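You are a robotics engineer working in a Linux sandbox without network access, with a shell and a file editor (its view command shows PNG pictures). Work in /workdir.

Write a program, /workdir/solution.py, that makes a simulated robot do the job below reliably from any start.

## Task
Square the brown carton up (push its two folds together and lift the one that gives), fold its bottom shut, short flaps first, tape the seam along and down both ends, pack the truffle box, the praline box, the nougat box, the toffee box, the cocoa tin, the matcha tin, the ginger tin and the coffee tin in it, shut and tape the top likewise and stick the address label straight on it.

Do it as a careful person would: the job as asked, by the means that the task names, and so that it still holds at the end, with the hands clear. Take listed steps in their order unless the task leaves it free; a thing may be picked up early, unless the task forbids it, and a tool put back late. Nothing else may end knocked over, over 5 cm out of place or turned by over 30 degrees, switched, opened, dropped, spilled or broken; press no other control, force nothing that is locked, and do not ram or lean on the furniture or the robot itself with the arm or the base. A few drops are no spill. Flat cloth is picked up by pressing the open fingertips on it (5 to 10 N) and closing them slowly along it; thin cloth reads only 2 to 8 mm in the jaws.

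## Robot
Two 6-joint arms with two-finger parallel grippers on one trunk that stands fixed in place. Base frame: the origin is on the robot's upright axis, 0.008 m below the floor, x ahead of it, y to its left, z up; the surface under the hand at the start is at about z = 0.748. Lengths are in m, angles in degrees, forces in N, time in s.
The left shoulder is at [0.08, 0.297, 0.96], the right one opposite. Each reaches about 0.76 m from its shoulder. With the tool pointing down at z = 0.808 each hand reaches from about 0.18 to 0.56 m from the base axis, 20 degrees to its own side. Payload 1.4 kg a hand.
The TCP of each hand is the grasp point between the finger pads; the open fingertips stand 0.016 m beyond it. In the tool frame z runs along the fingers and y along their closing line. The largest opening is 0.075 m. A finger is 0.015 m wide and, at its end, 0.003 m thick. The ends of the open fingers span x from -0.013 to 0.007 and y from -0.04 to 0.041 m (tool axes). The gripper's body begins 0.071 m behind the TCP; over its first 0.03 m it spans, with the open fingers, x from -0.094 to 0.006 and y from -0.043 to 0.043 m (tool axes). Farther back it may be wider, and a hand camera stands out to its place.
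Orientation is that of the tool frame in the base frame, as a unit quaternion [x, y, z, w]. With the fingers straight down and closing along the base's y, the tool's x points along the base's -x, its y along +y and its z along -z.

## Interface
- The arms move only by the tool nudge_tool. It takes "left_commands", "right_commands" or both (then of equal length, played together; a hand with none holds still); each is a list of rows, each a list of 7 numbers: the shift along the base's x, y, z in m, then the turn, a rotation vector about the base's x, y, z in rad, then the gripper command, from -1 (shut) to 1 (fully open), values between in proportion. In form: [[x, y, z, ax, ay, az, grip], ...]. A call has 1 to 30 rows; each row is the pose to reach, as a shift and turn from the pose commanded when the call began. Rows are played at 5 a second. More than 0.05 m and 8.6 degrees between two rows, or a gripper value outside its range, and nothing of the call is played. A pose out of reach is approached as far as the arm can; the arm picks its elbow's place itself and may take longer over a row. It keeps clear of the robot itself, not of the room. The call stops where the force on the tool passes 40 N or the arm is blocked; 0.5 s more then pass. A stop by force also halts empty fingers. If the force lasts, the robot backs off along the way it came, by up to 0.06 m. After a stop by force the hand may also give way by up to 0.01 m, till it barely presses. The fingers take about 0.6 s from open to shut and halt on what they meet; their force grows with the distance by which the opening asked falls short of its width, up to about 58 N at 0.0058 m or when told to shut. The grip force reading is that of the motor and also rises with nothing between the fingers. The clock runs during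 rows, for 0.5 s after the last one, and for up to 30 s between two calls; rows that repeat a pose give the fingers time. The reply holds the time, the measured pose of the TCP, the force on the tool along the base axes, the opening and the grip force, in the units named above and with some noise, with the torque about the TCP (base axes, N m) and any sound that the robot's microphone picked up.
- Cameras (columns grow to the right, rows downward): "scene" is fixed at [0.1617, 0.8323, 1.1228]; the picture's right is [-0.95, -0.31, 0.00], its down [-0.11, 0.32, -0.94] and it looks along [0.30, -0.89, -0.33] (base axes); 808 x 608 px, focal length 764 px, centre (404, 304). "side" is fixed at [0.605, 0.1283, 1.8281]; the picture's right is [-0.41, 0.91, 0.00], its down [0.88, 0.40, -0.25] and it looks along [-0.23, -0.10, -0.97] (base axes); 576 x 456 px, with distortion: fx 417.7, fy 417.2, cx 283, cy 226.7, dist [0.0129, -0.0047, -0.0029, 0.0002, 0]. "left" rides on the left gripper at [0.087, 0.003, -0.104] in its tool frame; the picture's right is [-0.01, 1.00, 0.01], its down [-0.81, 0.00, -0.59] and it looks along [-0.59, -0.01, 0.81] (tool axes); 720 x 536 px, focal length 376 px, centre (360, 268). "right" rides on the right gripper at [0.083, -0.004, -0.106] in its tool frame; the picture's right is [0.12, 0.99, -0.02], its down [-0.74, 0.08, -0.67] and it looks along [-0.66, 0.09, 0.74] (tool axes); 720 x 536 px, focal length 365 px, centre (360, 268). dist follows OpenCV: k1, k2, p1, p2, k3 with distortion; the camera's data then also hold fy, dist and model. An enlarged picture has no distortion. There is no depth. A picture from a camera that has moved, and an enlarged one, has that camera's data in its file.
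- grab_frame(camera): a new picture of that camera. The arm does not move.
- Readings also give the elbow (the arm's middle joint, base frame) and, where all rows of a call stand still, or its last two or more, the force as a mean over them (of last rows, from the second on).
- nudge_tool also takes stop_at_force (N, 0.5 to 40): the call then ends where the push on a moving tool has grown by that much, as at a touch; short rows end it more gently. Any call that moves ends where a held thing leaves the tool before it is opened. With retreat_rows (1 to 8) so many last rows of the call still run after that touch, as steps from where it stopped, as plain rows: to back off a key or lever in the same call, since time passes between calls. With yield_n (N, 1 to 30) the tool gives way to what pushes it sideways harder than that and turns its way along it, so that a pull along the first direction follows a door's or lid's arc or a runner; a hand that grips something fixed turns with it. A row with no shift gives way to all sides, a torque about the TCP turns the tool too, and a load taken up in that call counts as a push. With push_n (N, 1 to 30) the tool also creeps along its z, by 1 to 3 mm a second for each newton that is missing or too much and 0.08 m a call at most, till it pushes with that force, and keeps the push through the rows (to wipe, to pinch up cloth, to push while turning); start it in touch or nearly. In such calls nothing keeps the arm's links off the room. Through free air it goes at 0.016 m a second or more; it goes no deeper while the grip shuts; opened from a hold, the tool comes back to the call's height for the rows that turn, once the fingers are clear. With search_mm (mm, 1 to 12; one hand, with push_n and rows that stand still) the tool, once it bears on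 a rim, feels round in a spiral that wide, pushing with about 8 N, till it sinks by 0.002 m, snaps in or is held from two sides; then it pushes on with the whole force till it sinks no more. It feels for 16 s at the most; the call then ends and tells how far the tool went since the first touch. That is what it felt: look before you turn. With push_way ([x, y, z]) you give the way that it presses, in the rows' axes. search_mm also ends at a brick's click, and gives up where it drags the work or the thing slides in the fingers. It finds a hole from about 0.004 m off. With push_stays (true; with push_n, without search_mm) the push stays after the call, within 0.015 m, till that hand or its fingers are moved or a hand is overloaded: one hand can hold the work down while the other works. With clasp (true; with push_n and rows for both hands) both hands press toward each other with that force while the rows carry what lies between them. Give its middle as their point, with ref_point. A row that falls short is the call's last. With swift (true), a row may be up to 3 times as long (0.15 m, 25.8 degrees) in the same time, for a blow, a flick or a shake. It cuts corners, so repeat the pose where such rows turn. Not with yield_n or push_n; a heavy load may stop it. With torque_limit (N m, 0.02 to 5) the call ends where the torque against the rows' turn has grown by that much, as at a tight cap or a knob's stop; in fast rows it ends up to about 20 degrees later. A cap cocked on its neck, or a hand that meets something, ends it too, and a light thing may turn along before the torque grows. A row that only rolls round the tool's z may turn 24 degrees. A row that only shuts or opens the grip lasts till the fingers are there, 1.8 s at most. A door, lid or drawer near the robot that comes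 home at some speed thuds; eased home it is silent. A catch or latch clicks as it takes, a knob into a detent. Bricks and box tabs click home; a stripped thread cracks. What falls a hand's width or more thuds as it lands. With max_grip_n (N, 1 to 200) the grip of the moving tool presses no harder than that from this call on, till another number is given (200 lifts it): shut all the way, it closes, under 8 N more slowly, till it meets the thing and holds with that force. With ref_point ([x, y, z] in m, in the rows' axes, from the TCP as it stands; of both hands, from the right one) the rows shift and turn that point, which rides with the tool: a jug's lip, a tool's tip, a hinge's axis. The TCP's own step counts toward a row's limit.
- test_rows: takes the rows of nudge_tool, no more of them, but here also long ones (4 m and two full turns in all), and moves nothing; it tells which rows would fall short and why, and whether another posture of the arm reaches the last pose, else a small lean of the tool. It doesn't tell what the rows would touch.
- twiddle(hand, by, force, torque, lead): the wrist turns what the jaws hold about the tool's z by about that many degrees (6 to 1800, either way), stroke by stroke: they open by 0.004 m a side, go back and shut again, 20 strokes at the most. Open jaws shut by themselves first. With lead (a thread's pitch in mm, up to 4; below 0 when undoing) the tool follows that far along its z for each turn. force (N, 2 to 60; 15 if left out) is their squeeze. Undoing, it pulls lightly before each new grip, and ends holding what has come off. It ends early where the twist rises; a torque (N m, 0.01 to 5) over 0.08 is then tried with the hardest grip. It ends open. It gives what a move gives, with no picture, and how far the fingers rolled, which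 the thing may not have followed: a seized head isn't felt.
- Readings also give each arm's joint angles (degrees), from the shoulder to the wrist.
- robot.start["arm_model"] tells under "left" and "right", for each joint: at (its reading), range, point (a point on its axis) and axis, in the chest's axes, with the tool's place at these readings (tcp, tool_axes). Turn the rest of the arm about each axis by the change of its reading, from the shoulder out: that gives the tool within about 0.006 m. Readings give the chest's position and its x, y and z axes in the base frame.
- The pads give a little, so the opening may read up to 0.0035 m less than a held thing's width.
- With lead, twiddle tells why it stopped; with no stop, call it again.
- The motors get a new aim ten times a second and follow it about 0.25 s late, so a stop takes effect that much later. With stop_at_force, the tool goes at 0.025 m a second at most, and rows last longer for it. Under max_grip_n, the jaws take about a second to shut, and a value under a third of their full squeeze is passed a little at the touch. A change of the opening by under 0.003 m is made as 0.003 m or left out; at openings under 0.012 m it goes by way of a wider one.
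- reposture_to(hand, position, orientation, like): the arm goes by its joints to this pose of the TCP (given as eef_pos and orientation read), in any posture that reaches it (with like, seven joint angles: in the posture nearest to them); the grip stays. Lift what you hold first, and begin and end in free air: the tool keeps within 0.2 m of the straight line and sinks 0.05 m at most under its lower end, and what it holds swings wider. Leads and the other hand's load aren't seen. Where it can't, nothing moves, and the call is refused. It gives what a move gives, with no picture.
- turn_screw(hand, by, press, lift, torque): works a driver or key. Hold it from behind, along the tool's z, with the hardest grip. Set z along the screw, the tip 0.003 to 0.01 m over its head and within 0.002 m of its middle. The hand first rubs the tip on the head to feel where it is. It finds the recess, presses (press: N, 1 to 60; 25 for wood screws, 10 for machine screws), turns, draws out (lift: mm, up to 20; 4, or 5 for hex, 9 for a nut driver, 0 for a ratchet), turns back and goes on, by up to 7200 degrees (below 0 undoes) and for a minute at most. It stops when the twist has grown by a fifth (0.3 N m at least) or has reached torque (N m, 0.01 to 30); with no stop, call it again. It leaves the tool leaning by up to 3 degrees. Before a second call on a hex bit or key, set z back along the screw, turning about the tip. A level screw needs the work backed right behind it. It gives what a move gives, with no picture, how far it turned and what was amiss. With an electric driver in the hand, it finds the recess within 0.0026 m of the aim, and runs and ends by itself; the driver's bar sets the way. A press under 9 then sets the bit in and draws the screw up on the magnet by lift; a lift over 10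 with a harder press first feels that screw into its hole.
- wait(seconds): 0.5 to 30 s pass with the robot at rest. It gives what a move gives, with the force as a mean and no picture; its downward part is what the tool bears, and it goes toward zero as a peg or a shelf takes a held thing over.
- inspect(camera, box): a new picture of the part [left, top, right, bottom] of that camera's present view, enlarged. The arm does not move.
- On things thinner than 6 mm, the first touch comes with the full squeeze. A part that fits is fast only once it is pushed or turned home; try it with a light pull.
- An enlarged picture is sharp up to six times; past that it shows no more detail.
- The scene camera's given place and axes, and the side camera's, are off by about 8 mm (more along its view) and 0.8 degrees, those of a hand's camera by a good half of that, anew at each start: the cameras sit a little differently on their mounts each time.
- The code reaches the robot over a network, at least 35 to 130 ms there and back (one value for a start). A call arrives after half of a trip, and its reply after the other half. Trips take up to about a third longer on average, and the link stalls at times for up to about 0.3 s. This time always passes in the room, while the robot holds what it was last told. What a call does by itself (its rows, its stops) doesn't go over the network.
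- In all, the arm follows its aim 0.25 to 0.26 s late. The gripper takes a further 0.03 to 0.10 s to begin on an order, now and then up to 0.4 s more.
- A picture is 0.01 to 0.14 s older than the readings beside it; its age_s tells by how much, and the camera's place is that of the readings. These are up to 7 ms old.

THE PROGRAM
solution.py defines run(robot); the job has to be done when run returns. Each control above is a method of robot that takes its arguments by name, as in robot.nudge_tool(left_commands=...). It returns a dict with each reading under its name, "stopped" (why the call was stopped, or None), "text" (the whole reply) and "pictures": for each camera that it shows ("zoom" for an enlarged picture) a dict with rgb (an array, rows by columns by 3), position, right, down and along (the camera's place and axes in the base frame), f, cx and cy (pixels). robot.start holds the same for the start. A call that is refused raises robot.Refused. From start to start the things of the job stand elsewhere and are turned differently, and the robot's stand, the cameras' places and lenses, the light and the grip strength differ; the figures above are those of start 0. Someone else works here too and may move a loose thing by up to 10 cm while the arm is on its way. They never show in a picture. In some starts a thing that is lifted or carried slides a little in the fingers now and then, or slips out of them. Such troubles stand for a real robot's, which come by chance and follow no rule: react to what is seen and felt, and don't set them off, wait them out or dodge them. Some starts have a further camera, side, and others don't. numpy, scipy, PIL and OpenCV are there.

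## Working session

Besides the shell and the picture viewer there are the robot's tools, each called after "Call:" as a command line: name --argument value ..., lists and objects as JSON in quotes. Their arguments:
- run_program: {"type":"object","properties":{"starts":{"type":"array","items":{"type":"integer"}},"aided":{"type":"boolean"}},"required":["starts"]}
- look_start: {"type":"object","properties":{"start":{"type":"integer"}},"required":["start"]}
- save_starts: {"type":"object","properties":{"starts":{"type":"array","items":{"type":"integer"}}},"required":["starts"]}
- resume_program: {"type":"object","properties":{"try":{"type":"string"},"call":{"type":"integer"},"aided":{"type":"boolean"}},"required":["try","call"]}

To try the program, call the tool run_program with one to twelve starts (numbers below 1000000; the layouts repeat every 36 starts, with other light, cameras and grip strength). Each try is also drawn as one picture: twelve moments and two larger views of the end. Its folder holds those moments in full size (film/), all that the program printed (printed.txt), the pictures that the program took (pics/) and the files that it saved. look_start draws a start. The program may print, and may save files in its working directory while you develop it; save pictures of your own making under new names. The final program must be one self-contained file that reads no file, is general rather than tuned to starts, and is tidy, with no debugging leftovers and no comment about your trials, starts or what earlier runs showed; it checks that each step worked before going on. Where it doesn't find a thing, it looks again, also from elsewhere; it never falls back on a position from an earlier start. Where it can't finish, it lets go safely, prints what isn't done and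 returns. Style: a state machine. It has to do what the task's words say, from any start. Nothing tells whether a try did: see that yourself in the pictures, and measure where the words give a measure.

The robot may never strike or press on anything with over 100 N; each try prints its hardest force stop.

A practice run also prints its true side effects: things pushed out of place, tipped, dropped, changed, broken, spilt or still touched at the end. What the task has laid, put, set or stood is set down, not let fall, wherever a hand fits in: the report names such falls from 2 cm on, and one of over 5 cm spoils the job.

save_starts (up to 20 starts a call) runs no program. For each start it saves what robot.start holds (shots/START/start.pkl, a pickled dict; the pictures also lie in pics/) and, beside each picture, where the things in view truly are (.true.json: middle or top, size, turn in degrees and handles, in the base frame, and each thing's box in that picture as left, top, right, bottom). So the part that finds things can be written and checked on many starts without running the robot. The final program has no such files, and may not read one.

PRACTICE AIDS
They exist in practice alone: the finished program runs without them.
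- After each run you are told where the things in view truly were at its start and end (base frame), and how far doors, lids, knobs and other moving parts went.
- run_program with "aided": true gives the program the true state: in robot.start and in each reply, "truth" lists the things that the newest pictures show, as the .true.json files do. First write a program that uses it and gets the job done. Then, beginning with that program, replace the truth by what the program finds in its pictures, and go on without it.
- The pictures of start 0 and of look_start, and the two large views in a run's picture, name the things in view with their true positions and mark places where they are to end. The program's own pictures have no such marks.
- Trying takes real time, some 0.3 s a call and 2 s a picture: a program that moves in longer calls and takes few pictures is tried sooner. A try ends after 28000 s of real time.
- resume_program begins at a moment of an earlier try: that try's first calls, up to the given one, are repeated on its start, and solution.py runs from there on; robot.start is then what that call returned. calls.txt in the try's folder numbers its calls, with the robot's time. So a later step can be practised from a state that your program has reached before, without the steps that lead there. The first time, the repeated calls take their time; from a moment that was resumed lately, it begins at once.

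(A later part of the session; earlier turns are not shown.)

```bash
cd /workdir; cat src/90_work.py
```

```text
# ---------------------------------------------------------------- working on the carton

FLOOR = BOARD - WALL
PLACES = [(Box, x, y, FLOOR) for x in (-.03, .03) for y in (.02, -.02)] + [(Tin, x, 0, FLOOR) for x in (-.03, .03)] + [
    (Tin, 0, y, FLOOR + Good.HEIGHT) for y in (.03, -.03)]
TILTS = (0, 10, -10, 20, -20)
PACKING_RANGE, SHUTTING_RANGE = ((.42, .05), -120), (((.43, -.125), -47), ((.475, -.125), -47))


class Worker(Mover):
    """Squares, folds, tapes, tips, packs and labels."""

    # where the work is done

    def either(self, plan, carton, least=0.):
        return finest(plan.best(arm, carton.pose, self.surroundings(), None, least) for arm in self.arms)

    def holding(self, carton, grip=gun_grip(True)):
        """The left hand's steps while the gun goes along: it holds the flaps shut, then the carton steady."""
        hand = np.vstack([hand_balls(.02), self.gun.balls(grip.inv())])
        return [plan.best(self.left, carton.pose, self.fixed(), Step(1, self.right, [rolling(grip, *k).within(carton.pose) for k in part], hand).swept)
                for plan, part in ((shutting_plan(), TAPING[:4]), (dab_plan(*STEADY), TAPING[3:]))]

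    def fit_for_taping(self, carton, least=0.):
        merit = self.room_for(carton)
        if merit > least:
            merit = min(merit, taping_plan().best(self.right, carton.pose, self.fixed(), None, least).merit)
        return min(merit, *(step.merit for step in self.holding(carton))) if merit > least else merit

    def fit_for_shutting(self, carton, least=0.):
        """How well the hands can fold and tape a carton that stands like this."""
        merit = self.fit_for_taping(carton, least)
        for plan in [*map(edge_plan, ENDS + SIDES), *map(squeeze_plan, ENDS)]:
            if merit > least:
                merit = min(merit, self.either(plan, carton, least).merit)
        return merit

    def packing(self, carton, place, tilt, least=0.):
        return packing_plan(tilt, *place[1:], place[0] is Box).best(self.left, carton.pose, self.surroundings(), None, least)

    def fit_for_packing(self, carton, least=0.):
        merit = self.room_for(carton)
        for place in PLACES[::-1]:
            if merit > least:
                merit = min(merit, finest(self.packing(carton, place, tilt, least / 1.6) for tilt in TILTS).merit * 1.6)
        return merit

    def work_place(self, carton, packing):
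        """The best place for the carton to be shut in, or packed in. It is best amid the range that the arms allow."""
        fitness, (middle, usual), (far, turn) = (self.fit_for_packing, PACKING_RANGE, (2, 600)) if packing else (
            self.fit_for_shutting, SHUTTING_RANGE[carton.closed], (.25, 40))
        others, choices = np.vstack([self.gun.balls(self.gun.pose)[::4, :3]] + [good.pose.p for good in self.goods if not good.packed]), []
        for foot, change in product(self.grid((.28, .58), (-.22, .3), .015), np.linspace(-1, 1, 9) * (40 if packing else 12)):
            crowd = (Block(flat(foot, usual + change), (LONG / 2, SHORT / 2, 1)).distance(others) < .05).sum()
            choices.append((1 - .05 * crowd - norm(foot[:2] - middle) / far - abs(change) / turn, (foot, usual + change)))
        place = pick_best(choices, lambda place, least: fitness(carton.placed(*place), least), .6)
        check(place, 'there is no place to work on the carton')
        return carton.placed(*place)

    # squaring

    def squaring(self, blocks):
        """Both hands' steps, and the carton as it will lie after them."""
        carton = self.carton
        fold = carton.pose @ (vec(-LONG / 2, 0, -WALL / 2) - heading(carton.corner) * SHORT / 2)
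        base, start = flat((*fold[:2], self.table.z), carton.pose.yaw), round(carton.corner) if carton.corner > 6 else 2
        options = [[squaring_plan(arm.side, off, start).best(arm, base, self.table.blocks(.011) + blocks[1:]) for arm in self.arms]
                   for off in (0, -.02, .02, -.035, .035)]
        return (max(options, key=lambda steps: round(min(step.merit for step in steps) * 4 + .4)),
                carton.changed(None, 75).placed(base @ (X * .18), base.yaw, True))

    def course(self):
        """The room that it takes to square the flat carton, stand it up and work on it."""
        steps, carton = self.squaring(self.fixed())
        check(min(step.merit for step in steps) > 0, 'the hands do not reach the folds')
        parts = [*steps, carton]
        while carton.lying:
            carton, steps, stages = self.next_rest(carton, self.places[0])
            parts += steps + stages
            check(len(parts) < 25, 'there is no way to stand the carton up')
        for a, b in zip([carton] + self.places, self.places):
            parts += [between(a.facing(b.pose.yaw), b, share) for share in (.25, .5, .75, 1)]
        return np.vstack([zone_of(*parts, wider=.012), [(*self.feeder.pose @ (-X * far), .03) for far in (.05, .09, .13)]])

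    def open_up(self, harder):
        """Push the two folds together, lift the right one, and bend the walls over so that they stay up."""
        carton, (left, right) = self.carton, self.arms
        steps, opened = self.squaring(self.fixed())
        check(min(step.merit for step in steps) > 0, 'the hands do not reach the folds')
        self.make_room(zone_of(*steps))
        self.approach(*steps, opening=0)
        self.confirm_carton()
        ways = {step.arm: step.aims for step in steps}
        if carton.corner < 6:
            self.go({arm: (way[1] + Z * (self.table.z - (way[1].pose @ way[1].at)[2] - .004)).exerting(-Z * 4)
                     for arm, way in ways.items()}, speed=.03, hold=2)
            ways = {arm: [aim + Z * ((arm.pose @ arm.aim.at)[2] - self.table.z) for aim in way] for arm, way in ways.items()}
        self.go({arm: way[1] for arm, way in ways.items()}, speed=.03, hold=1)
        self.settle(left, right, tolerance=.001)
        along = carton.pose.R[:, 0]
        self.go({arm: way[2].exerting() + along * arm.side * .006 for arm, way in ways.items()}, speed=.03, hold=1)
        for first, last, share in ((2, 3, .35), (2, 4, harder), (4, 7, 1)):
            self.go({arm: [aim.exerting(aim.force * share) for aim in way[first:last]] for arm, way in ways.items()}, speed=.035, hold=1)
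            if abs((left.lag() - right.lag()) @ along) > .025:
                self.go({arm: [aim.exerting() for aim in way[last - 1::-1]] for arm, way in ways.items()}, speed=.05)
                raise Trouble('the folds did not give')
        self.go({arm: way[7:] for arm, way in ways.items()}, speed=.045, hold=15)
        self.go({right: [*ways[right][:-len(BENDING) - 1:-1], ways[right][-len(BENDING)] + along * .1]}, speed=.04)
        self.carton, self.likely = opened, [carton, opened.changed(None, 35).placed(opened.foot, carton.pose.yaw, True)]
        self.back_off({left: -left.aim.pose.R[:, 2] * .03, right: Z * .05})

    def shearing(self, target, sides, shift, turn, least=0.):
        """Both hands' steps that shear the tube past square by two flaps and bring it back to a target, and its stages."""
        carton, steps = self.carton, []
        over, last = (139, 94) if carton.corner < 90 else (75, 87)
        start, end = (np.r_[k.foot, k.pose.yaw, corner] for k, corner in ((carton, carton.corner), (target, last)))
        middle = np.r_[end[:3] + shift, end[3] + turn, over]
        stages = [carton.changed(None, k[4]).placed(k[:3], k[3]) for k in (start, *np.linspace(start, middle, 5), *np.linspace(middle, end, 4)[1:])]
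        merit, model = min(map(self.room_for, stages[3:])) * 2, Carton(corner=round(carton.corner))
        for arm, side in zip(self.arms, sides):
            if merit <= least:
                return [Step()], stages
            frames = [stage.hinge(side)[0] @ model.hinge(side)[0].inv() for stage in stages]
            other = Step(1, self.left, steps[0].aims[:2], steps[0].hand).swept if steps else None
            steps.append(pinch_plan(side, model.corner, (0,) * 8).best(arm, frames, self.surroundings(), other, least))
            merit = min(merit, steps[-1].merit)
        steps[0].merit = min(merit, ease(gap_between(*(step.balls for step in steps)).min())) if merit > 0 else merit
        return steps, stages

    def true_up(self, target):
        """Bend the standing tube's creases till it stays square, and set it at a target. Tells whether the hands could."""
        choices = [(1 - math.hypot(x, y) * 2 - abs(turn + 30) / 300, (sides, vec(x, y, 0), turn)) for sides, x, y, turn in product(
            (('back', 'right'), ('back', 'front'), ('left', 'right'), ('left', 'front')), (-.04, 0, .04), (-.04, 0, .04), (0, -15, -30, -45))]
        choice = pick_best(choices, lambda choice, least: self.shearing(target, *choice, least)[0][0].merit, .7)
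        if not choice:
            return False
        steps, stages = self.shearing(target, *choice)
        self.make_room(zone_of(*steps, *stages))
        self.pinch(*steps)
        self.carton, self.likely = stages[-1], [self.carton]
        self.go({step.arm: step.aims[2:6] for step in steps}, speed=.07, spin=25, hold=5)
        self.go({step.arm: step.aims[6:] for step in steps}, speed=.06, spin=20, hold=2)
        self.unpinch(*self.arms)
        return True

    # folding

    def bend(self, side):
        """Press a flap down by its free edge."""
        carton = self.carton
        step = self.either(edge_plan(side, round(carton.folds[side])), carton)
        check(step.merit > 0, f'the hands cannot get at the {side} flap')
        arm, (above, first, *way) = step.arm, step.aims
        self.approach(step, opening=0)
        self.confirm_carton()
        self.go({arm: first.exerting(-Z * 2)}, speed=.03, hold=1)
        self.carton, self.likely = carton.changed(**{side: 65 if side in ENDS else 45}), [carton, carton.changed(**{side: 25})]
        jammed = False
        for i, aim in enumerate(way):
            lag = arm.lag()
            jammed = lag[2] < -.016 and i < len(way) - 3
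            if jammed:
                break
            lag[2] *= i > 2
            arm.correct(.8 * lag)
            self.go({arm: aim}, speed=.05, hold=1)
        arm.bias = np.zeros(6)
        self.go({arm: [arm.aim.exerting(), arm.aim.exerting() + Z * (above.pose.p[2] - arm.aim.pose.p[2])]}, speed=.045)
        return not jammed

    def crease(self, side, opening):
        """Squeeze a short flap against its wall, so that it stays down."""
        step = self.either(squeeze_plan(side), self.carton)
        check(step.merit > 0, f'the hands cannot get at the {side} flap')
        arm, aims = step.arm, step.aims
        self.approach(step, opening=Arm.FULL)
        self.confirm_carton()
        self.go({arm: aims[1:3]}, speed=.05, hold=1)
        check(norm(arm.lag()) < .02, f'the jaws do not get over the {side} wall')
        for width in (.05, .03, opening, opening):
            self.go({arm: aims[3].exerting(opening=width)}, hold=3, max_grip_n=200)
        self.go({arm: [aim.exerting(opening=Arm.FULL) for aim in aims[2::-1]]}, speed=.035)
        self.carton, self.likely = self.carton.changed(**{side: 93}), [self.carton]

    # taping

    def press_roller(self, x, z, pitch, force):
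        """Roll the gun to a point of the seam, pressing. The left hand pushes back against it."""
        carton, (left, right) = self.carton, self.arms
        aim = rolling(right.grip, x, z, pitch, force).within(carton.pose)
        backing = left.aim.exerting(Z * left.aim.force[2] - aim.force * (.5, .5, 0))
        stopped = self.go({right: aim, left: backing}, speed=.04, hold=1)
        lag = right.lag()
        astray = lag - unit(aim.force) * (lag @ unit(aim.force))
        check(not stopped and norm(astray) < .022 and norm(lag) < .03, 'the roller left its course')
        right.correct(astray * .5)

    def float_roller(self, pitch, *points):
        """Lead the roller through points close to the carton."""
        arm = self.right
        aims = [rolling(arm.grip, x, z, pitch).within(self.carton.pose) for x, z in points]
        self.go({arm: aims, self.left: self.left.aim.exerting(Z * self.left.aim.force[2])}, speed=.04, hold=1)
        for _ in range(4):
            if norm(arm.lag()) < .003:
                return
            arm.correct(arm.lag())
            self.play({arm: [arm.aim] * 2})
        check(norm(arm.lag()) < .008, 'the roller does not get round the edge')

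    def roll_tape(self):
        """With the gun in the right hand: hold the long flaps shut and tape up one end, along the seam and down the other."""
        carton, (left, right), wide, high = self.carton, self.arms, AT_WALL + .005, ON_TOP + .004
        hold, steady = self.holding(carton, right.grip)
        check(min(hold.merit, steady.merit) > 0, 'the left hand cannot hold the flaps down')
        self.move(right, rolling(right.grip, *TAPING[0]).within(carton.pose).pose)
        right.busy = True
        self.approach(hold, opening=Arm.FULL)
        self.confirm_carton()
        self.go({left: hold.aims[1:]}, speed=.04, hold=2)
        check(left.lag()[2] > -.012, 'the long flaps do not shut')
        self.carton, self.likely = carton.changed(**SHUT), [carton]
        self.float_roller(10, (wide, -.058))
        for z in (-.058, -.042, -.025, -.008):
            self.press_roller(AT_WALL, z, 10, -X * 5.5)
        self.float_roller(10, (wide, -.008), (wide, .01), (.122, high), (.104, high))
        for point in ((.104, ON_TOP, 10), TAPING[3]):
            self.press_roller(*point, -Z * 6)
        self.back_off({left: Z * .03})
        self.dab(steady.aims[0], 18)
        for point in (*TAPING[4:6], (-.08, ON_TOP, -42), TAPING[6]):
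            self.press_roller(*point, -Z * 6)
        self.float_roller(-55, (-.1, high), (-.122, high), (-wide, .012))
        self.float_roller(-55, (-wide, -.01))
        for z in (-.01, -.026, -.042, -.058, -.072):
            self.press_roller(-AT_WALL, z, -55, X * 6)
        self.cut_tape()
        self.back_off({left: Z * .03})
        self.move(left, raised(left, 45))
        right.busy = False

    def cut_tape(self):
        """Tip the gun onto its blade, and draw it away till the tape has parted."""
        self.heard = []
        for pitch, force in ((-47, 5), (-41, 6), (-40, 8), (-39, 10), (-38, 11)):
            if 'snap' not in self.heard:
                self.press_roller(-AT_WALL, -.072, pitch, X * force)
        self.float_roller(-40, (-AT_WALL - .03, -.072))

    def dab(self, aim, force):
        """The left fingertips come down on a point and press."""
        self.travel({self.left: aim.pose + Z * .015}, self.blocks(), 0, .012)
        self.settle(self.left)
        self.go({self.left: [aim.exerting(-Z * 2), aim.exerting(-Z * force)]}, speed=.04, hold=2)

    # turning the carton over

    def tipping(self, start, goal, least=0.):
        """Both hands' steps to lift the carton by two points off its middle and lay it on its side."""
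        first, last = start.pose @ PIVOT, goal.pose @ vec(0, -PIVOT[1], -WALL - PIVOT[2])
        tall, ahead = math.hypot(SHORT / 2 + BOARD - PIVOT[1], WALL + FLAP + PIVOT[2]), -goal.pose.R[:, 2]
        foot = vec(*last[:2], self.table.z) - ahead * tall * .45
        points = [first, vec(*first[:2], self.table.z + tall + .004), foot + Z * (tall + .01)]
        points += [foot + tall * (Z * cos(a) + ahead * sin(a)) - Z * .004 for a in (5, 15, 27)] + [last - Z * .003]
        frames = [flat(point, (goal if i > 1 else start).pose.yaw) for i, point in enumerate(points)]
        return [pivot_plan(arm.side).best(arm, frames, self.surroundings(), None, least) for arm in self.arms]

    def tip_over(self, target):
        """Lay the carton, which stands on its open flaps, on its side with those toward the robot, or first slide it round for that."""
        start, model = self.carton, Carton(closed=True)

        def merit(choice, least):
            goal = model.placed(*choice, True)
            value = self.room_for(goal)
            if value > least:
                value = min(value, *(step.merit for step in self.tipping(start, goal, least)))
            if value > least:
                value = min(value, self.fit_for_standing(goal, target, least))
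            return value

        choices = [(1 - norm(foot - start.foot) * 2 - abs(turn) / 250, (foot + heading(start.pose.yaw + turn + 90) * .04, start.pose.yaw + turn))
                   for foot in self.grid((.3, .6), (-.2, .2), .03) for turn in range(-75, 16, 15)]
        choice = pick_best(choices, merit, .65)
        if start.pose.yaw > -60 and (not choice or merit(choice, 0) < .4):
            return self.slide(self.sliding_goal(start, lambda goal, _: (start.pose.yaw - goal.pose.yaw) / 50))
        check(choice, 'there is no room to turn the carton over')
        goal = model.placed(*choice, True)
        steps = self.tipping(start, goal)
        self.make_room(zone_of(goal, start.placed((start.foot + goal.foot) / 2, (start.pose.yaw + choice[1]) / 2)))
        inward = {step.arm: [step.arm.side * (goal if i > 1 else start).pose.R[:, 0] for i in range(7)] for step in steps}
        self.approach(*(Step(1, step.arm, [step.aims[0] + inward[step.arm][0] * -.02]) for step in steps), opening=0)
        self.confirm_carton()
        self.go({step.arm: [step.aims[0], step.aims[0].exerting(inward[step.arm][0] * 8)] for step in steps}, speed=.04, hold=2)
        self.carton, self.likely = goal, [start]
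        self.go({step.arm: [aim.exerting(way * 8 + Z * .45) for aim, way in zip(step.aims, inward[step.arm])] for step in steps},
                speed=.05, spin=15, hold=2)
        self.go({step.arm: [step.aims[-1], step.aims[-1] + inward[step.arm][-1] * -.025] for step in steps}, speed=.04)

    # packing

    def stow(self, good, place, tilt):
        """Put a good in its place in the carton. A box is then pushed against the long wall."""
        arm, carton = self.left, self.carton
        step = self.packing(carton, place, tilt)
        self.take_good(good, self.picking(good, tilt))
        self.lift(arm)
        self.approach(step)
        self.confirm_carton()
        self.lower(step)
        self.release(arm, arm.width + .012)
        good.packed, there = True, step.aims[-1]
        self.go({arm: there + Z * .028}, speed=.06)
        if isinstance(good, Box):
            across = carton.pose.R[:, 1] * place[2]
            self.go({arm: [(there + Z * .028).exerting(opening=0), there + (Z * .028 - across * 1.8)]}, speed=.06, hold=1)
            self.go({arm: [there + (Z * .003 - across * 1.8), there + (Z * .003 - across)]}, speed=.05, hold=1)
            self.settle(arm, tries=1)
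            self.play({arm: [arm.aim.exerting(opening=opening) for opening in (.015, .03, .045, .055, .062, .062, .062, .05)]})
        self.go({arm: step.aims[-2::-1]})

    # labelling

    def labelling(self):
        """The steps that take the label, lay it on a long flap and press it down."""
        blocks, best = self.surroundings(), (0, None, None, None, None)
        for how in product(range(-60, 61, 15), (25, 35, 45), (1, -1)):
            worth = 1 - abs(how[0]) / 300 - how[1] / 200
            take = label_plan(*how).best(self.right, self.feeder.pose + Z * (Feeder.HEIGHT + .002), self.blocks(), None, best[0] / worth)
            for y, yaw in product((-.042, .042), (180, 0)):
                if take.merit * worth > best[0]:
                    place = flat((0, y, BOARD + .006), yaw)
                    lay = label_plan(*how).best(self.right, self.carton.pose @ place, blocks + self.carton.blocks(SIDES), None, best[0] / worth)
                    points = [tuple((place @ (X * s))[:2].round(3)) for s in (.035, 0, -.035)]
                    if lay.merit > 0:
                        first = dab_plan(points[0]).best(self.left, self.carton.pose, blocks, lay.swept)
                        best = max(best, (worth * min(take.merit, lay.merit, first.merit), take, lay, first, place), key=lambda k: k[0])
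        check(best[0] > 0, 'the hands cannot bring the label to the carton')
        return best[1:]

    def stick_label(self):
        left, right = self.arms
        take, lay, press, place = self.labelling()
        along = (self.carton.pose @ place).R[:, 0]
        self.approach(take, opening=.025)
        slip = self.confirm(self.feeder, right)
        near, there, off = (aim.within(slip) for aim in take.aims)
        self.go({right: [near, there]}, speed=.04, hold=1)
        self.settle(right)
        self.jaws(right, 0, hold=4, max_grip_n=200)
        self.go({right: [off, off + Z * .03]}, speed=.04, hold=1)
        right.held, right.grip = Label('label'), (self.feeder.pose + Z * Feeder.HEIGHT).inv() @ there.pose
        down = lay.aims[1]
        self.move(right, down.pose + Z * .06)
        right.busy = True
        self.settle(right)
        self.go({right: [down + (Z * h + along * (.086 - math.sqrt(.086 ** 2 - h * h))) for h in (.04, .02, 0)]}, speed=.03, hold=1)
        self.settle(right)
        right.held = None
        self.dab(press.aims[0], 8)
        self.go({right: (down + -Z * .002).exerting(opening=.012)}, hold=3)
        away = -unit(down.pose.R[:, 2] * (1, 1, 0))
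        self.go({right: [down + (away * .015 - Z * .003), down + away * .04, down + (away * .05 + Z * .04)]}, speed=.03)
        left.busy, right.busy = True, False
        self.move(right, raised(right, -35))
        self.back_off({left: Z * .015})
        for s in (0, -.035):
            press = dab_plan(tuple((place @ (X * s))[:2].round(3))).best(left, self.carton.pose, self.surroundings())
            check(press.merit > 0, 'the hand cannot press the label down')
            self.dab(press.aims[0], 8)
            self.back_off({left: Z * .015})
        left.busy = False
```

```bash
cd /workdir; cat src/91_job.py; cat src/5_carton.py
```

```text
# ---------------------------------------------------------------- the job

class Job(Worker):
    """The state machine. Each state does one step, or finds it done, and names the next state."""
    STEPS = ('squaring the carton', 'folding its bottom', 'taping its bottom', 'packing the goods', 'folding its top',
             'taping its top', 'sticking the label on', 'putting the tape gun back')

    def __init__(self, robot):
        super().__init__(robot)
        self.state, self.done, self.visits, self.failures = 'survey', 0, Counter(), Counter()
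        self.creased, self.jams = set(), 0

    def observe(self):
        likely, self.likely = self.likely, []
        return self.see_carton(*likely)

    @property
    def place(self):
        """Where the carton is to stand for the step at hand."""
        return self.places[np.clip(self.done - 2, 0, 2)]

    def set_right(self, fitness):
        """Slide the carton back to its place if it has strayed too far. Tells whether it had."""
        strayed = fitness(self.carton) < .35 * fitness(self.place)
        if strayed:
            if self.right.held:
                self.lay_gun(self.gun.pose)
            self.slide(self.carton.placed(self.place.foot, self.place.pose.yaw))
            self.observe()
        return strayed

    def survey(self):
        views = self.calibrate()
        missing = [thing for thing in [self.card, self.feeder, self.gun, *self.goods] if not self.find(thing, views)]
        for thing in missing:
            arm = self.left if isinstance(thing, Good) else self.right
            if thing is not self.card:
                self.search(thing, arm, self.carton.foot + vec(.05, arm.side * .33, 0))
        return 'prepare'

    def prepare(self):
        """While the carton lies flat, put the gun and the goods out of the way of the work."""
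        self.places = [self.work_place(Carton(closed=closed), packing) for closed, packing in ((False, False), (True, True), (True, False))]
        zone = self.course()
        self.reserved = np.vstack([zone, zone_of(*self.places, wider=.06)])
        if self.make_room(zone):
            return 'prepare'
        if not self.gun_turned:
            self.turn_gun(zone)
        return 'square'

    def square(self):
        carton = self.observe()
        if not carton.lying or carton.corner > 45:
            return 'stand'
        self.open_up(1 + .25 * min(self.failures['square', 0], 2))
        return 'square'

    def stand(self):
        """Bring the carton upright and square to where it can be shut."""
        carton = self.carton
        if carton.lying and carton.corner < 45:
            return 'square'
        if not carton.lying and abs(carton.corner - 90) < 6 and self.fit_for_shutting(carton) > .5 * self.fit_for_shutting(self.place):
            self.done, self.creased, self.jams = max(self.done, 1), set(), 0
            return 'fold'
        if carton.lying or carton.closed or not self.true_up(self.place):
            self.carry_toward(self.place)
        self.observe()
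        return 'stand'

    def fold(self):
        carton = self.carton
        if carton.lying:
            return 'stand'
        if self.set_right(self.fit_for_shutting):
            return 'fold'
        standing = [side for side, fold in carton.folds.items() if fold < (45 if side in ENDS else 32)]
        fresh = [side for side in ENDS if side not in self.creased and side not in standing]
        if standing and standing[0] in ENDS:
            self.bend(standing[0])
        elif fresh:
            self.crease(fresh[0], .012 if carton.closed or self.jams else .017)
            self.creased.add(fresh[0])
        elif not standing:
            self.done = 5 if carton.closed else 2
            return 'tape'
        elif not self.bend(standing[0]):
            self.creased, self.jams = set(), self.jams + 1
        self.observe()
        return 'fold'

    def tape(self):
        if self.set_right(self.fit_for_taping):
            return 'tape'
        if not self.right.held:
            self.make_room(zone_of(taping_plan().best(self.right, self.carton.pose, self.fixed())))
            if self.gun_step(self.gun.pose, True).merit <= 0:
                self.turn_gun()
            self.take_gun(True)
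        self.roll_tape()
        carton = self.observe()
        check(min(carton.folds[side] for side in SIDES) > 78, 'the tape does not hold the flaps')
        self.done = 6 if carton.closed else 3
        return 'lay_gun_down'

    def lay_gun_down(self):
        if self.right.held:
            self.lay_gun(self.gun.pose)
        return 'label' if self.carton.closed else 'gather'

    def gather(self):
        """Fetch the far goods while the carton is not in the arm's way."""
        far = [good for good in self.by_distance(self.goods) if norm((good.pose.p - self.left.chain.base)[:2]) > .52]
        if not far:
            return 'turn_over'
        self.shift_good(far[0], zone_of(self.place, wider=.02))
        return 'gather'

    def turn_over(self):
        if self.observe().closed:
            return 'set_up'
        self.tip_over(self.place)
        return 'turn_over'

    def set_up(self):
        """Bring the carton, open end up, to where it can be packed."""
        if not self.carton.lying and self.fit_for_packing(self.carton) > .65 * self.fit_for_packing(self.place):
            return 'pack'
        self.carry_toward(self.place)
        self.observe()
        return 'set_up'

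    def pack(self):
        waiting = [good for good in self.goods if not good.packed]
        if not waiting:
            self.done = 4
            self.observe()
            return 'stand'
        place = PLACES[-len(waiting)]
        goods = self.by_distance(good for good in waiting if isinstance(good, place[0]))
        merits = {tilt: self.packing(self.carton, place, tilt).merit for tilt in TILTS}
        if max(merits.values()) <= 0:
            return 'set_up'
        choices = [(merit, (good, tilt)) for tilt, merit in merits.items() if merit > .6 * max(merits.values()) for good in goods]
        choice = pick_best(choices, lambda choice, least: self.picking(*choice, least=max(least, .3)).merit)
        if choice:
            self.stow(choice[0], place, choice[1])
        else:
            self.shift_good(goods[0])
        return 'pack'

    def return_gun(self):
        if norm(self.gun.pose.p - self.gun_home.p) < .04 and angle(self.gun.pose.R, self.gun_home.R) < 23:
            self.done = 8
            return 'clear_hands'
        pose, merit = self.home_for_gun(self.carton)
        if merit > .3:
            self.take_gun(False)
            self.lay_gun(pose)
            self.confirm(self.gun, self.right)
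        else:
            self.slide(self.sliding_goal(self.observe(), lambda goal, _: self.home_for_gun(goal)[1] * 1.5))
            self.observe()
        return 'return_gun'

    def label(self):
        self.observe()
        self.stick_label()
        self.done = 7
        return 'return_gun'

    def clear_hands(self):
        self.travel({arm: raised(arm, arm.side * 30) for arm in self.arms}, self.blocks(), Arm.FULL)
        return None

    def recover(self):
        """Take all force off, let go of what is not carried, and draw back."""
        for arm in self.arms:
            arm.restart()
            arm.busy = False
            if arm.held and arm.width < .01:
                arm.held = None
            self.go({arm: arm.aim.exerting(opening=None if arm.held else min(arm.width + .02, Arm.FULL))}, hold=2)
            if arm.reach(arm.pose.back(.02) + Z * .03) > 0:
                self.go({arm: arm.pose.back(.02) + Z * .03}, speed=.06)
        if self.left.held:
            self.set_good_aside()
        if self.table:
            self.observe()

    def step(self):
        key = self.state, self.done
        self.visits[key] += 1
        try:
            self.state = getattr(self, self.state)()
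        except Trouble as trouble:
            print(f'{self.state}: {trouble}')
            self.failures[key] += 1
            self.recover()
        check(self.failures[key] < 6 and self.visits[key] < 30, 'no headway')

    def run(self):
        try:
            while self.state:
                self.step()
        except Trouble as trouble:
            print(f'Stopped in the state {self.state}: {trouble}')
        if self.done < len(self.STEPS):
            print('Not done:', ', '.join(self.STEPS[self.done:]))


def run(robot):
    Job(robot).run()


# ---------------------------------------------------------------- the carton

LONG, SHORT, WALL, FLAP, BOARD, SLOT = .23, .16, .101, .08, .0035, .0043
ENDS, SIDES = ('right', 'left'), ('front', 'back')


class Carton:
    """The carton. Its frame lies amid the hinges of the open end, z out of that end, x toward the right wall."""

    def __init__(self, pose=Pose(), corner=90, closed=False, folds=None):
        self.pose, self.corner, self.closed = pose, corner, closed
        self.folds = dict.fromkeys(ENDS + SIDES, 0) | (folds or {})
        self.depth = WALL + (BOARD if closed else FLAP)

    def changed(self, pose=None, corner=None, **folds):
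        return Carton(pose or self.pose, corner or self.corner, self.closed, self.folds | folds)

    def placed(self, foot, yaw, lying=False):
        """On the table with the middle of its walls over a point: open end up, or lying on its front wall."""
        if not lying:
            return self.changed(flat(foot + Z * self.depth, yaw))
        R = rot(Z, yaw) @ rot(X, 90)
        return self.changed(Pose(foot + Z * (BOARD + SHORT / 2 * sin(self.corner)) + R[:, 2] * WALL / 2, R))

    def facing(self, yaw):
        """The same standing carton, with its walls named so that its frame is turned about this far."""
        if abs(wrap(self.pose.yaw - yaw)) < 90:
            return self
        return self.changed(self.pose @ flat((0, 0, 0), 180), **dict(zip(ENDS[::-1] + SIDES[::-1], self.folds.values())))

    @property
    def lying(self):
        return self.pose.R[2, 2] < .7

    @property
    def middle(self):
        return self.pose @ vec(0, 0, -WALL / 2)

    @property
    def foot(self):
        return vec(*self.middle[:2], self.points()[:, 2].min())

    def points(self):
        """Points all over the room that it takes."""
        u, v, w = np.mgrid[-.5:.5:8j, -.5:.5:6j, -self.depth:FLAP * cos(min(self.folds.values())):8j].reshape(3, -1)
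        return self.pose @ np.column_stack([u * (LONG + 2 * BOARD) + v * SHORT * cos(self.corner),
                                            v * (SHORT * sin(self.corner) + 2 * BOARD), w])

    def hinge(self, side):
        """Frame on the middle of a flap's hinge, x out of the wall, and half the hinge's length."""
        across, sign = heading(self.corner), 1 if side in ('right', 'back') else -1
        if side in SIDES:
            return self.pose @ flat(sign * across * SHORT / 2, sign * 90), LONG / 2
        return self.pose @ flat(vec(sign * LONG / 2, 0, -BOARD), self.corner - sign * 90), SHORT / 2

    def flap(self, side, fold):
        """Frame on the middle of the hinge: z toward the flap's free edge, x out of its outer face."""
        return self.hinge(side)[0] @ Pose(R=rot(Y, -fold))

    def blocks(self, without=()):
        blocks = []
        for side, fold in self.folds.items():
            hinge, half = self.hinge(side)
            blocks.append(Block(hinge @ Pose((BOARD / 2, 0, -self.depth / 2)), (BOARD / 2, half, self.depth / 2)))
            if side not in without:
                blocks.append(Block(self.flap(side, fold) @ Pose((BOARD / 2, 0, FLAP / 2)), (BOARD / 2, half, FLAP / 2)))
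        return blocks

    def solids(self):
        solids = []
        for side, fold in self.folds.items():
            hinge, half = self.hinge(side)
            height, sheet = WALL - 2 * BOARD * (side in ENDS), oblong(0, BOARD, SLOT - half, half - SLOT)
            far = hinge @ Pose((0, 0, -height), rot(X, 180) @ rot(Y, -90 * self.closed))
            solids += [Solid(hinge, oblong(0, BOARD, -half, half), -height, 0, BROWN),
                       Solid(hinge @ Pose(R=rot(Y, -fold)), sheet, 0, FLAP, BROWN, fold < 75),
                       Solid(far, sheet, 0, FLAP, BROWN, not self.closed)]
        return solids
```

```bash
cd /workdir; cat src/7_cell.py
```

```text
# ---------------------------------------------------------------- knowing where things are

TABLE_ABOUT = .745


def check(condition, trouble):
    if not condition:
        raise Trouble(trouble)


def spread(Q, first, count):
    """So many postures that differ most from each other, in a short order."""
    chosen = [first]
    for _ in range(count):
        chosen.append(Q[np.min([np.linalg.norm((Q - q) * (1, 1, 1, 1, 1.3, .6), axis=1) for q in chosen], 0).argmax()])
    order = [chosen.pop(0)]
    while chosen:
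        order.append(chosen.pop(int(np.argmin([np.abs(q - order[-1]).max() for q in chosen]))))
    return order[1:]


def raised(arm, yaw, lean=0, out=.27, z=1.):
    """A pose well above the table, at a bearing from the arm's base."""
    return Pose(vec(*arm.chain.base[:2], z) + heading(yaw) * out, rot(Z, yaw) @ rot(Y, -lean) @ DOWN)


class Cell(Rig):
    """The robot, with what it has seen of the things around it."""

    def __init__(self, robot):
        super().__init__(robot, robot.start['arm_model'])
        self.goods, self.gun, self.feeder, self.card = all_goods(), Gun('tape gun'), Feeder('label feeder'), Card('card')
        self.table, self.carton, self.likely, self.scene_error = None, None, [], np.zeros(6)
        self.mounts = {arm: View(robot.start['pictures'][arm.name], [], arm).mount for arm in self.arms}

    def loose(self):
        """The things that stand on the table and may be put elsewhere."""
        things = [good for good in self.goods if not good.packed] + [self.gun]
        return [thing for thing in things if thing.pose and thing not in (self.left.held, self.right.held)]

    def fixed(self):
        return [block for thing in (self.table, self.feeder, self.card) if thing.pose for block in thing.blocks()]

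    def blocks(self, *without):
        return self.fixed() + [block for thing in self.loose() + [self.carton] if thing not in without for block in thing.blocks()]

    def look(self, arm=None):
        """A new picture from a hand's camera, or from the scene camera."""
        camera = arm.name if arm else 'scene'
        view = View(self.call('grab_frame', camera=camera)['pictures'][camera], self.arms, arm)
        if not arm:
            view.pose = view.given @ twist(self.scene_error)
        return view

    def viewpoints(self, arm, target, distances, blocks, steep=.5):
        """Postures in which the hand's camera sees a point over its fingers."""
        mount = self.mounts[arm]
        sight = mount.R @ unit(vec(0, -.25, 1))
        R = ATTITUDES[(ATTITUDES @ sight)[:, 2] < -steep]
        P = np.vstack([target - R @ (mount.p + sight * distance) for distance in distances])
        Q, margin = arm.chain.solve_all(P, np.tile(R, (len(distances), 1, 1)))
        Q = Q[margin > 10]
        Q = Q[self.space(arm, blocks, Arm.FULL, False).gaps(Q) > .018] if len(Q) else Q
        check(len(Q), f'the {arm.name} hand finds no place to look from')
        return Q

    def overview(self):
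        """Pictures of the whole table."""
        views, low = [], [Block(Pose((.6, 0, TABLE_ABOUT)), (.45, .9, .11))]
        for how in [(yaw, 0, .3, 1.) for yaw in (35, 0, -35)] + [(yaw, 15, .32, 1.08) for yaw in (-30, -5, 25)]:
            self.travel({arm: raised(arm, *how) for arm in self.arms}, low, Arm.FULL)
            views += [self.look(arm) for arm in self.arms]
        return views + [self.look()], low

    def calibrate(self):
        """Find the flat carton, look at it from many postures and work out the errors of arms and cameras from that."""
        views, low = self.overview()
        brown, sheet = votes(views, BROWN, TABLE_ABOUT), oblong(-1, 1, -1, 1) * (LONG + SHORT, WALL + 2 * FLAP) / 2
        place, yaw, score = seek([(brown, filled(sheet * .95), 1), (brown, border(sheet * 1.12), -.5)], range(-150, -29, 3))
        check(score > .5, 'the flat carton is not in sight')
        low += [Block(Pose((place[0] + .37, 0, .9)), (.2, .6, .17)), Block(Pose((.5, 0, 1)), (.5, .015, .5))]
        tours = [spread(self.viewpoints(arm, place + vec(0, arm.side * .06, TABLE_ABOUT), (.26, .31, .36), low, .55), arm.q, 8)
                 for arm in self.arms]
        for postures in zip(*tours):
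            self.travel({arm: arm.chain.pose(q) for arm, q in zip(self.arms, postures)}, low[:2])
            views += [self.look(arm) for arm in self.arms]

        def cameras(x):
            errors = dict(zip(self.arms, x[4:34].reshape(2, -1)))
            return [v.arm.camera(v.read_q, v.mount, errors[v.arm]) if v.arm else v.given @ twist(x[34:]) for v in views]

        flat_carton, doubt = Carton(corner=2), np.r_[np.radians([1, .7, .7, 2, 2, 3]), np.repeat([.007, .004, .007], 3)]
        fit = Fit(lambda x: flat_carton.placed(x[:3], x[3], True).solids(), np.r_[place[:2], TABLE_ABOUT, yaw, np.zeros(36)],
                  np.r_[.03, .03, .015, 5, doubt, doubt, .006, .006, [.012] * 4], views, (45, 30, 18, 10, 6, 4, 3), 16, cameras)
        check(fit.share > .5, 'the pictures of the flat carton do not agree')
        for arm, errors in zip(self.arms, fit.x[4:34].reshape(2, -1)):
            arm.calibrate(errors)
        for view, pose in zip(views, cameras(fit.x)):
            view.pose = pose
        self.scene_error, self.carton = fit.x[34:], flat_carton.placed(fit.x[:3], fit.x[3], True)
        self.table = Table(views, fit.x[2])
        return views

    def find(self, thing, views):
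        allowed = self.table.inside(CELLS) > -.03
        for other in self.loose():
            if other is not thing and isinstance(thing, Good):
                allowed &= np.min([block.distance(CELLS + Z * (self.table.z + .02)) for block in other.blocks()], 0) > .012
        return thing.find(views, self.table.z, allowed)

    def search(self, thing, arm, around):
        """Look for a thing from several sides."""
        views = []
        for q in spread(self.viewpoints(arm, around, (.32, .4), self.blocks()), arm.q, 4):
            self.move(arm, arm.chain.pose(q), Arm.FULL)
            views += [self.look(arm)] + [self.look()] * (not views)
            if len(views) > 2 and self.find(thing, views):
                return
        raise Trouble(f'the {thing.name} is not to be found')

    def confirm(self, thing, arm):
        """Measure a thing from the hand that is about to take it. Returns how it lies against where it was thought to."""
        thought = thing.pose
        if not thing.refine([self.look(arm)], thought):
            self.search(thing, arm, thought.p)
            raise Moved(f'the {thing.name} was not where it had been')
        if norm(thing.pose.p - thought.p) > .015 or angle(thing.pose.R, thought.R) > 12:
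            raise Moved(f'the {thing.name} has shifted')
        return thing.pose @ thought.inv()

    def fit_carton(self, views, guess):
        """The carton near a guess, and the share of its edges that the pictures bear out."""
        def carton(x):
            return guess.changed(None, x[4], **dict(zip(guess.folds, x[5:]))).placed(x[:3], x[3], guess.lying)

        fit = Fit(lambda x: carton(x).solids(), [*guess.middle[:2], self.table.z, guess.pose.yaw, guess.corner, *guess.folds.values()],
                  [.02, .02, .002, 8, .01 if guess.closed else 12, 6, 6, 6, 6], views, (36, 24, 16, 10, 6, 4, 3))
        return fit.share, carton(fit.x)

    def seek_carton(self, views):
        """Guesses of the carton anywhere on the table, standing or lying."""
        carton, guesses = self.carton, []
        for lying, corner in ((False, 90), (True, 90)) if carton.closed else ((False, 75), (True, 75), (True, 35), (True, 3)):
            model = carton.changed(None, corner).placed(vec(0, 0, 0), 0, lying)
            high = model.points().max(0)
            brown, outline = votes(views, BROWN, self.table.z + high[2] * .6), oblong(-1, 1, -1, 1) * high[:2]
            for yaws in np.arange(-180, 0, 6).reshape(3, -1):
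                place, yaw, _ = seek([(brown, filled(outline * .85), 1), (brown, border(outline * 1.2), -.5)], yaws,
                                     self.table.inside(CELLS) > 0)
                guesses.append(model.placed(place + Z * self.table.z, carton.pose.yaw + wrap(yaw - carton.pose.yaw, 180), lying))
        return guesses

    def see_carton(self, *others):
        """Look at the carton from both sides and measure it, beginning at the thought state and at other likely ones."""
        target, arms = self.carton.points().mean(0), [arm for arm in self.arms if not arm.held]
        blocks = self.blocks() + [Block(Pose((.5, np.clip(target[1], -.08, .08), 1)), (.5, .03, .5))]
        for outward in (-5, 20):
            goals = {}
            for arm in arms:
                Q, usual = self.viewpoints(arm, target, (.36, .42), blocks), arm.solve(raised(arm, arm.side * outward, 20, .3, 1.1))[0]
                goals[arm] = arm.chain.pose(Q[np.linalg.norm((Q - usual) * (2, 1, 1, 1, 1, .5), axis=1).argmin()])
            self.travel(goals, self.blocks(), Arm.FULL)
            views = [self.look(arm) for arm in arms] + [self.look()]
            fits = [self.fit_carton(views, guess) for guess in (self.carton, *others)]
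            if max(share for share, _ in fits) < .55:
                fits += [self.fit_carton(views, guess) for guess in self.seek_carton(views)]
            share, carton = max(fits, key=lambda fit: fit[0])
            if share > .42:
                self.carton = carton
                return carton
        raise Trouble('the carton is not to be made out')

    def confirm_carton(self):
        """With the hands where they are, make sure that the carton has stayed in its place."""
        views = [self.look(arm) for arm in self.arms if not arm.held] + [self.look()]
        share, carton = self.fit_carton(views, self.carton)
        if share < .3 or np.abs(carton.points() - self.carton.points())[:, :2].max() > .014:
            raise Moved('the carton has shifted')

    def move(self, arm, pose, opening=None, swept=None):
        """Bring one hand to a pose. The other one makes way if it is idle."""
        other, goals = self.other(arm), {arm: pose}
        swept = swept or arm.balls(arm.solve(pose)[0], arm.hand(opening))
        if not other.busy and gap_between(swept, other.balls())[0] < .02:
            goals[other] = raised(other, other.side * 35)
        self.travel(goals, self.blocks(), {arm: opening})

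    def approach(self, *steps, opening=None):
        """Bring hands to where their steps begin."""
        if len(steps) == 1:
            self.move(steps[0].arm, steps[0].aims[0].pose, opening, steps[0].swept)
        else:
            self.travel({step.arm: step.aims[0].pose for step in steps}, self.blocks(), opening)
        self.settle(*(step.arm for step in steps))
```

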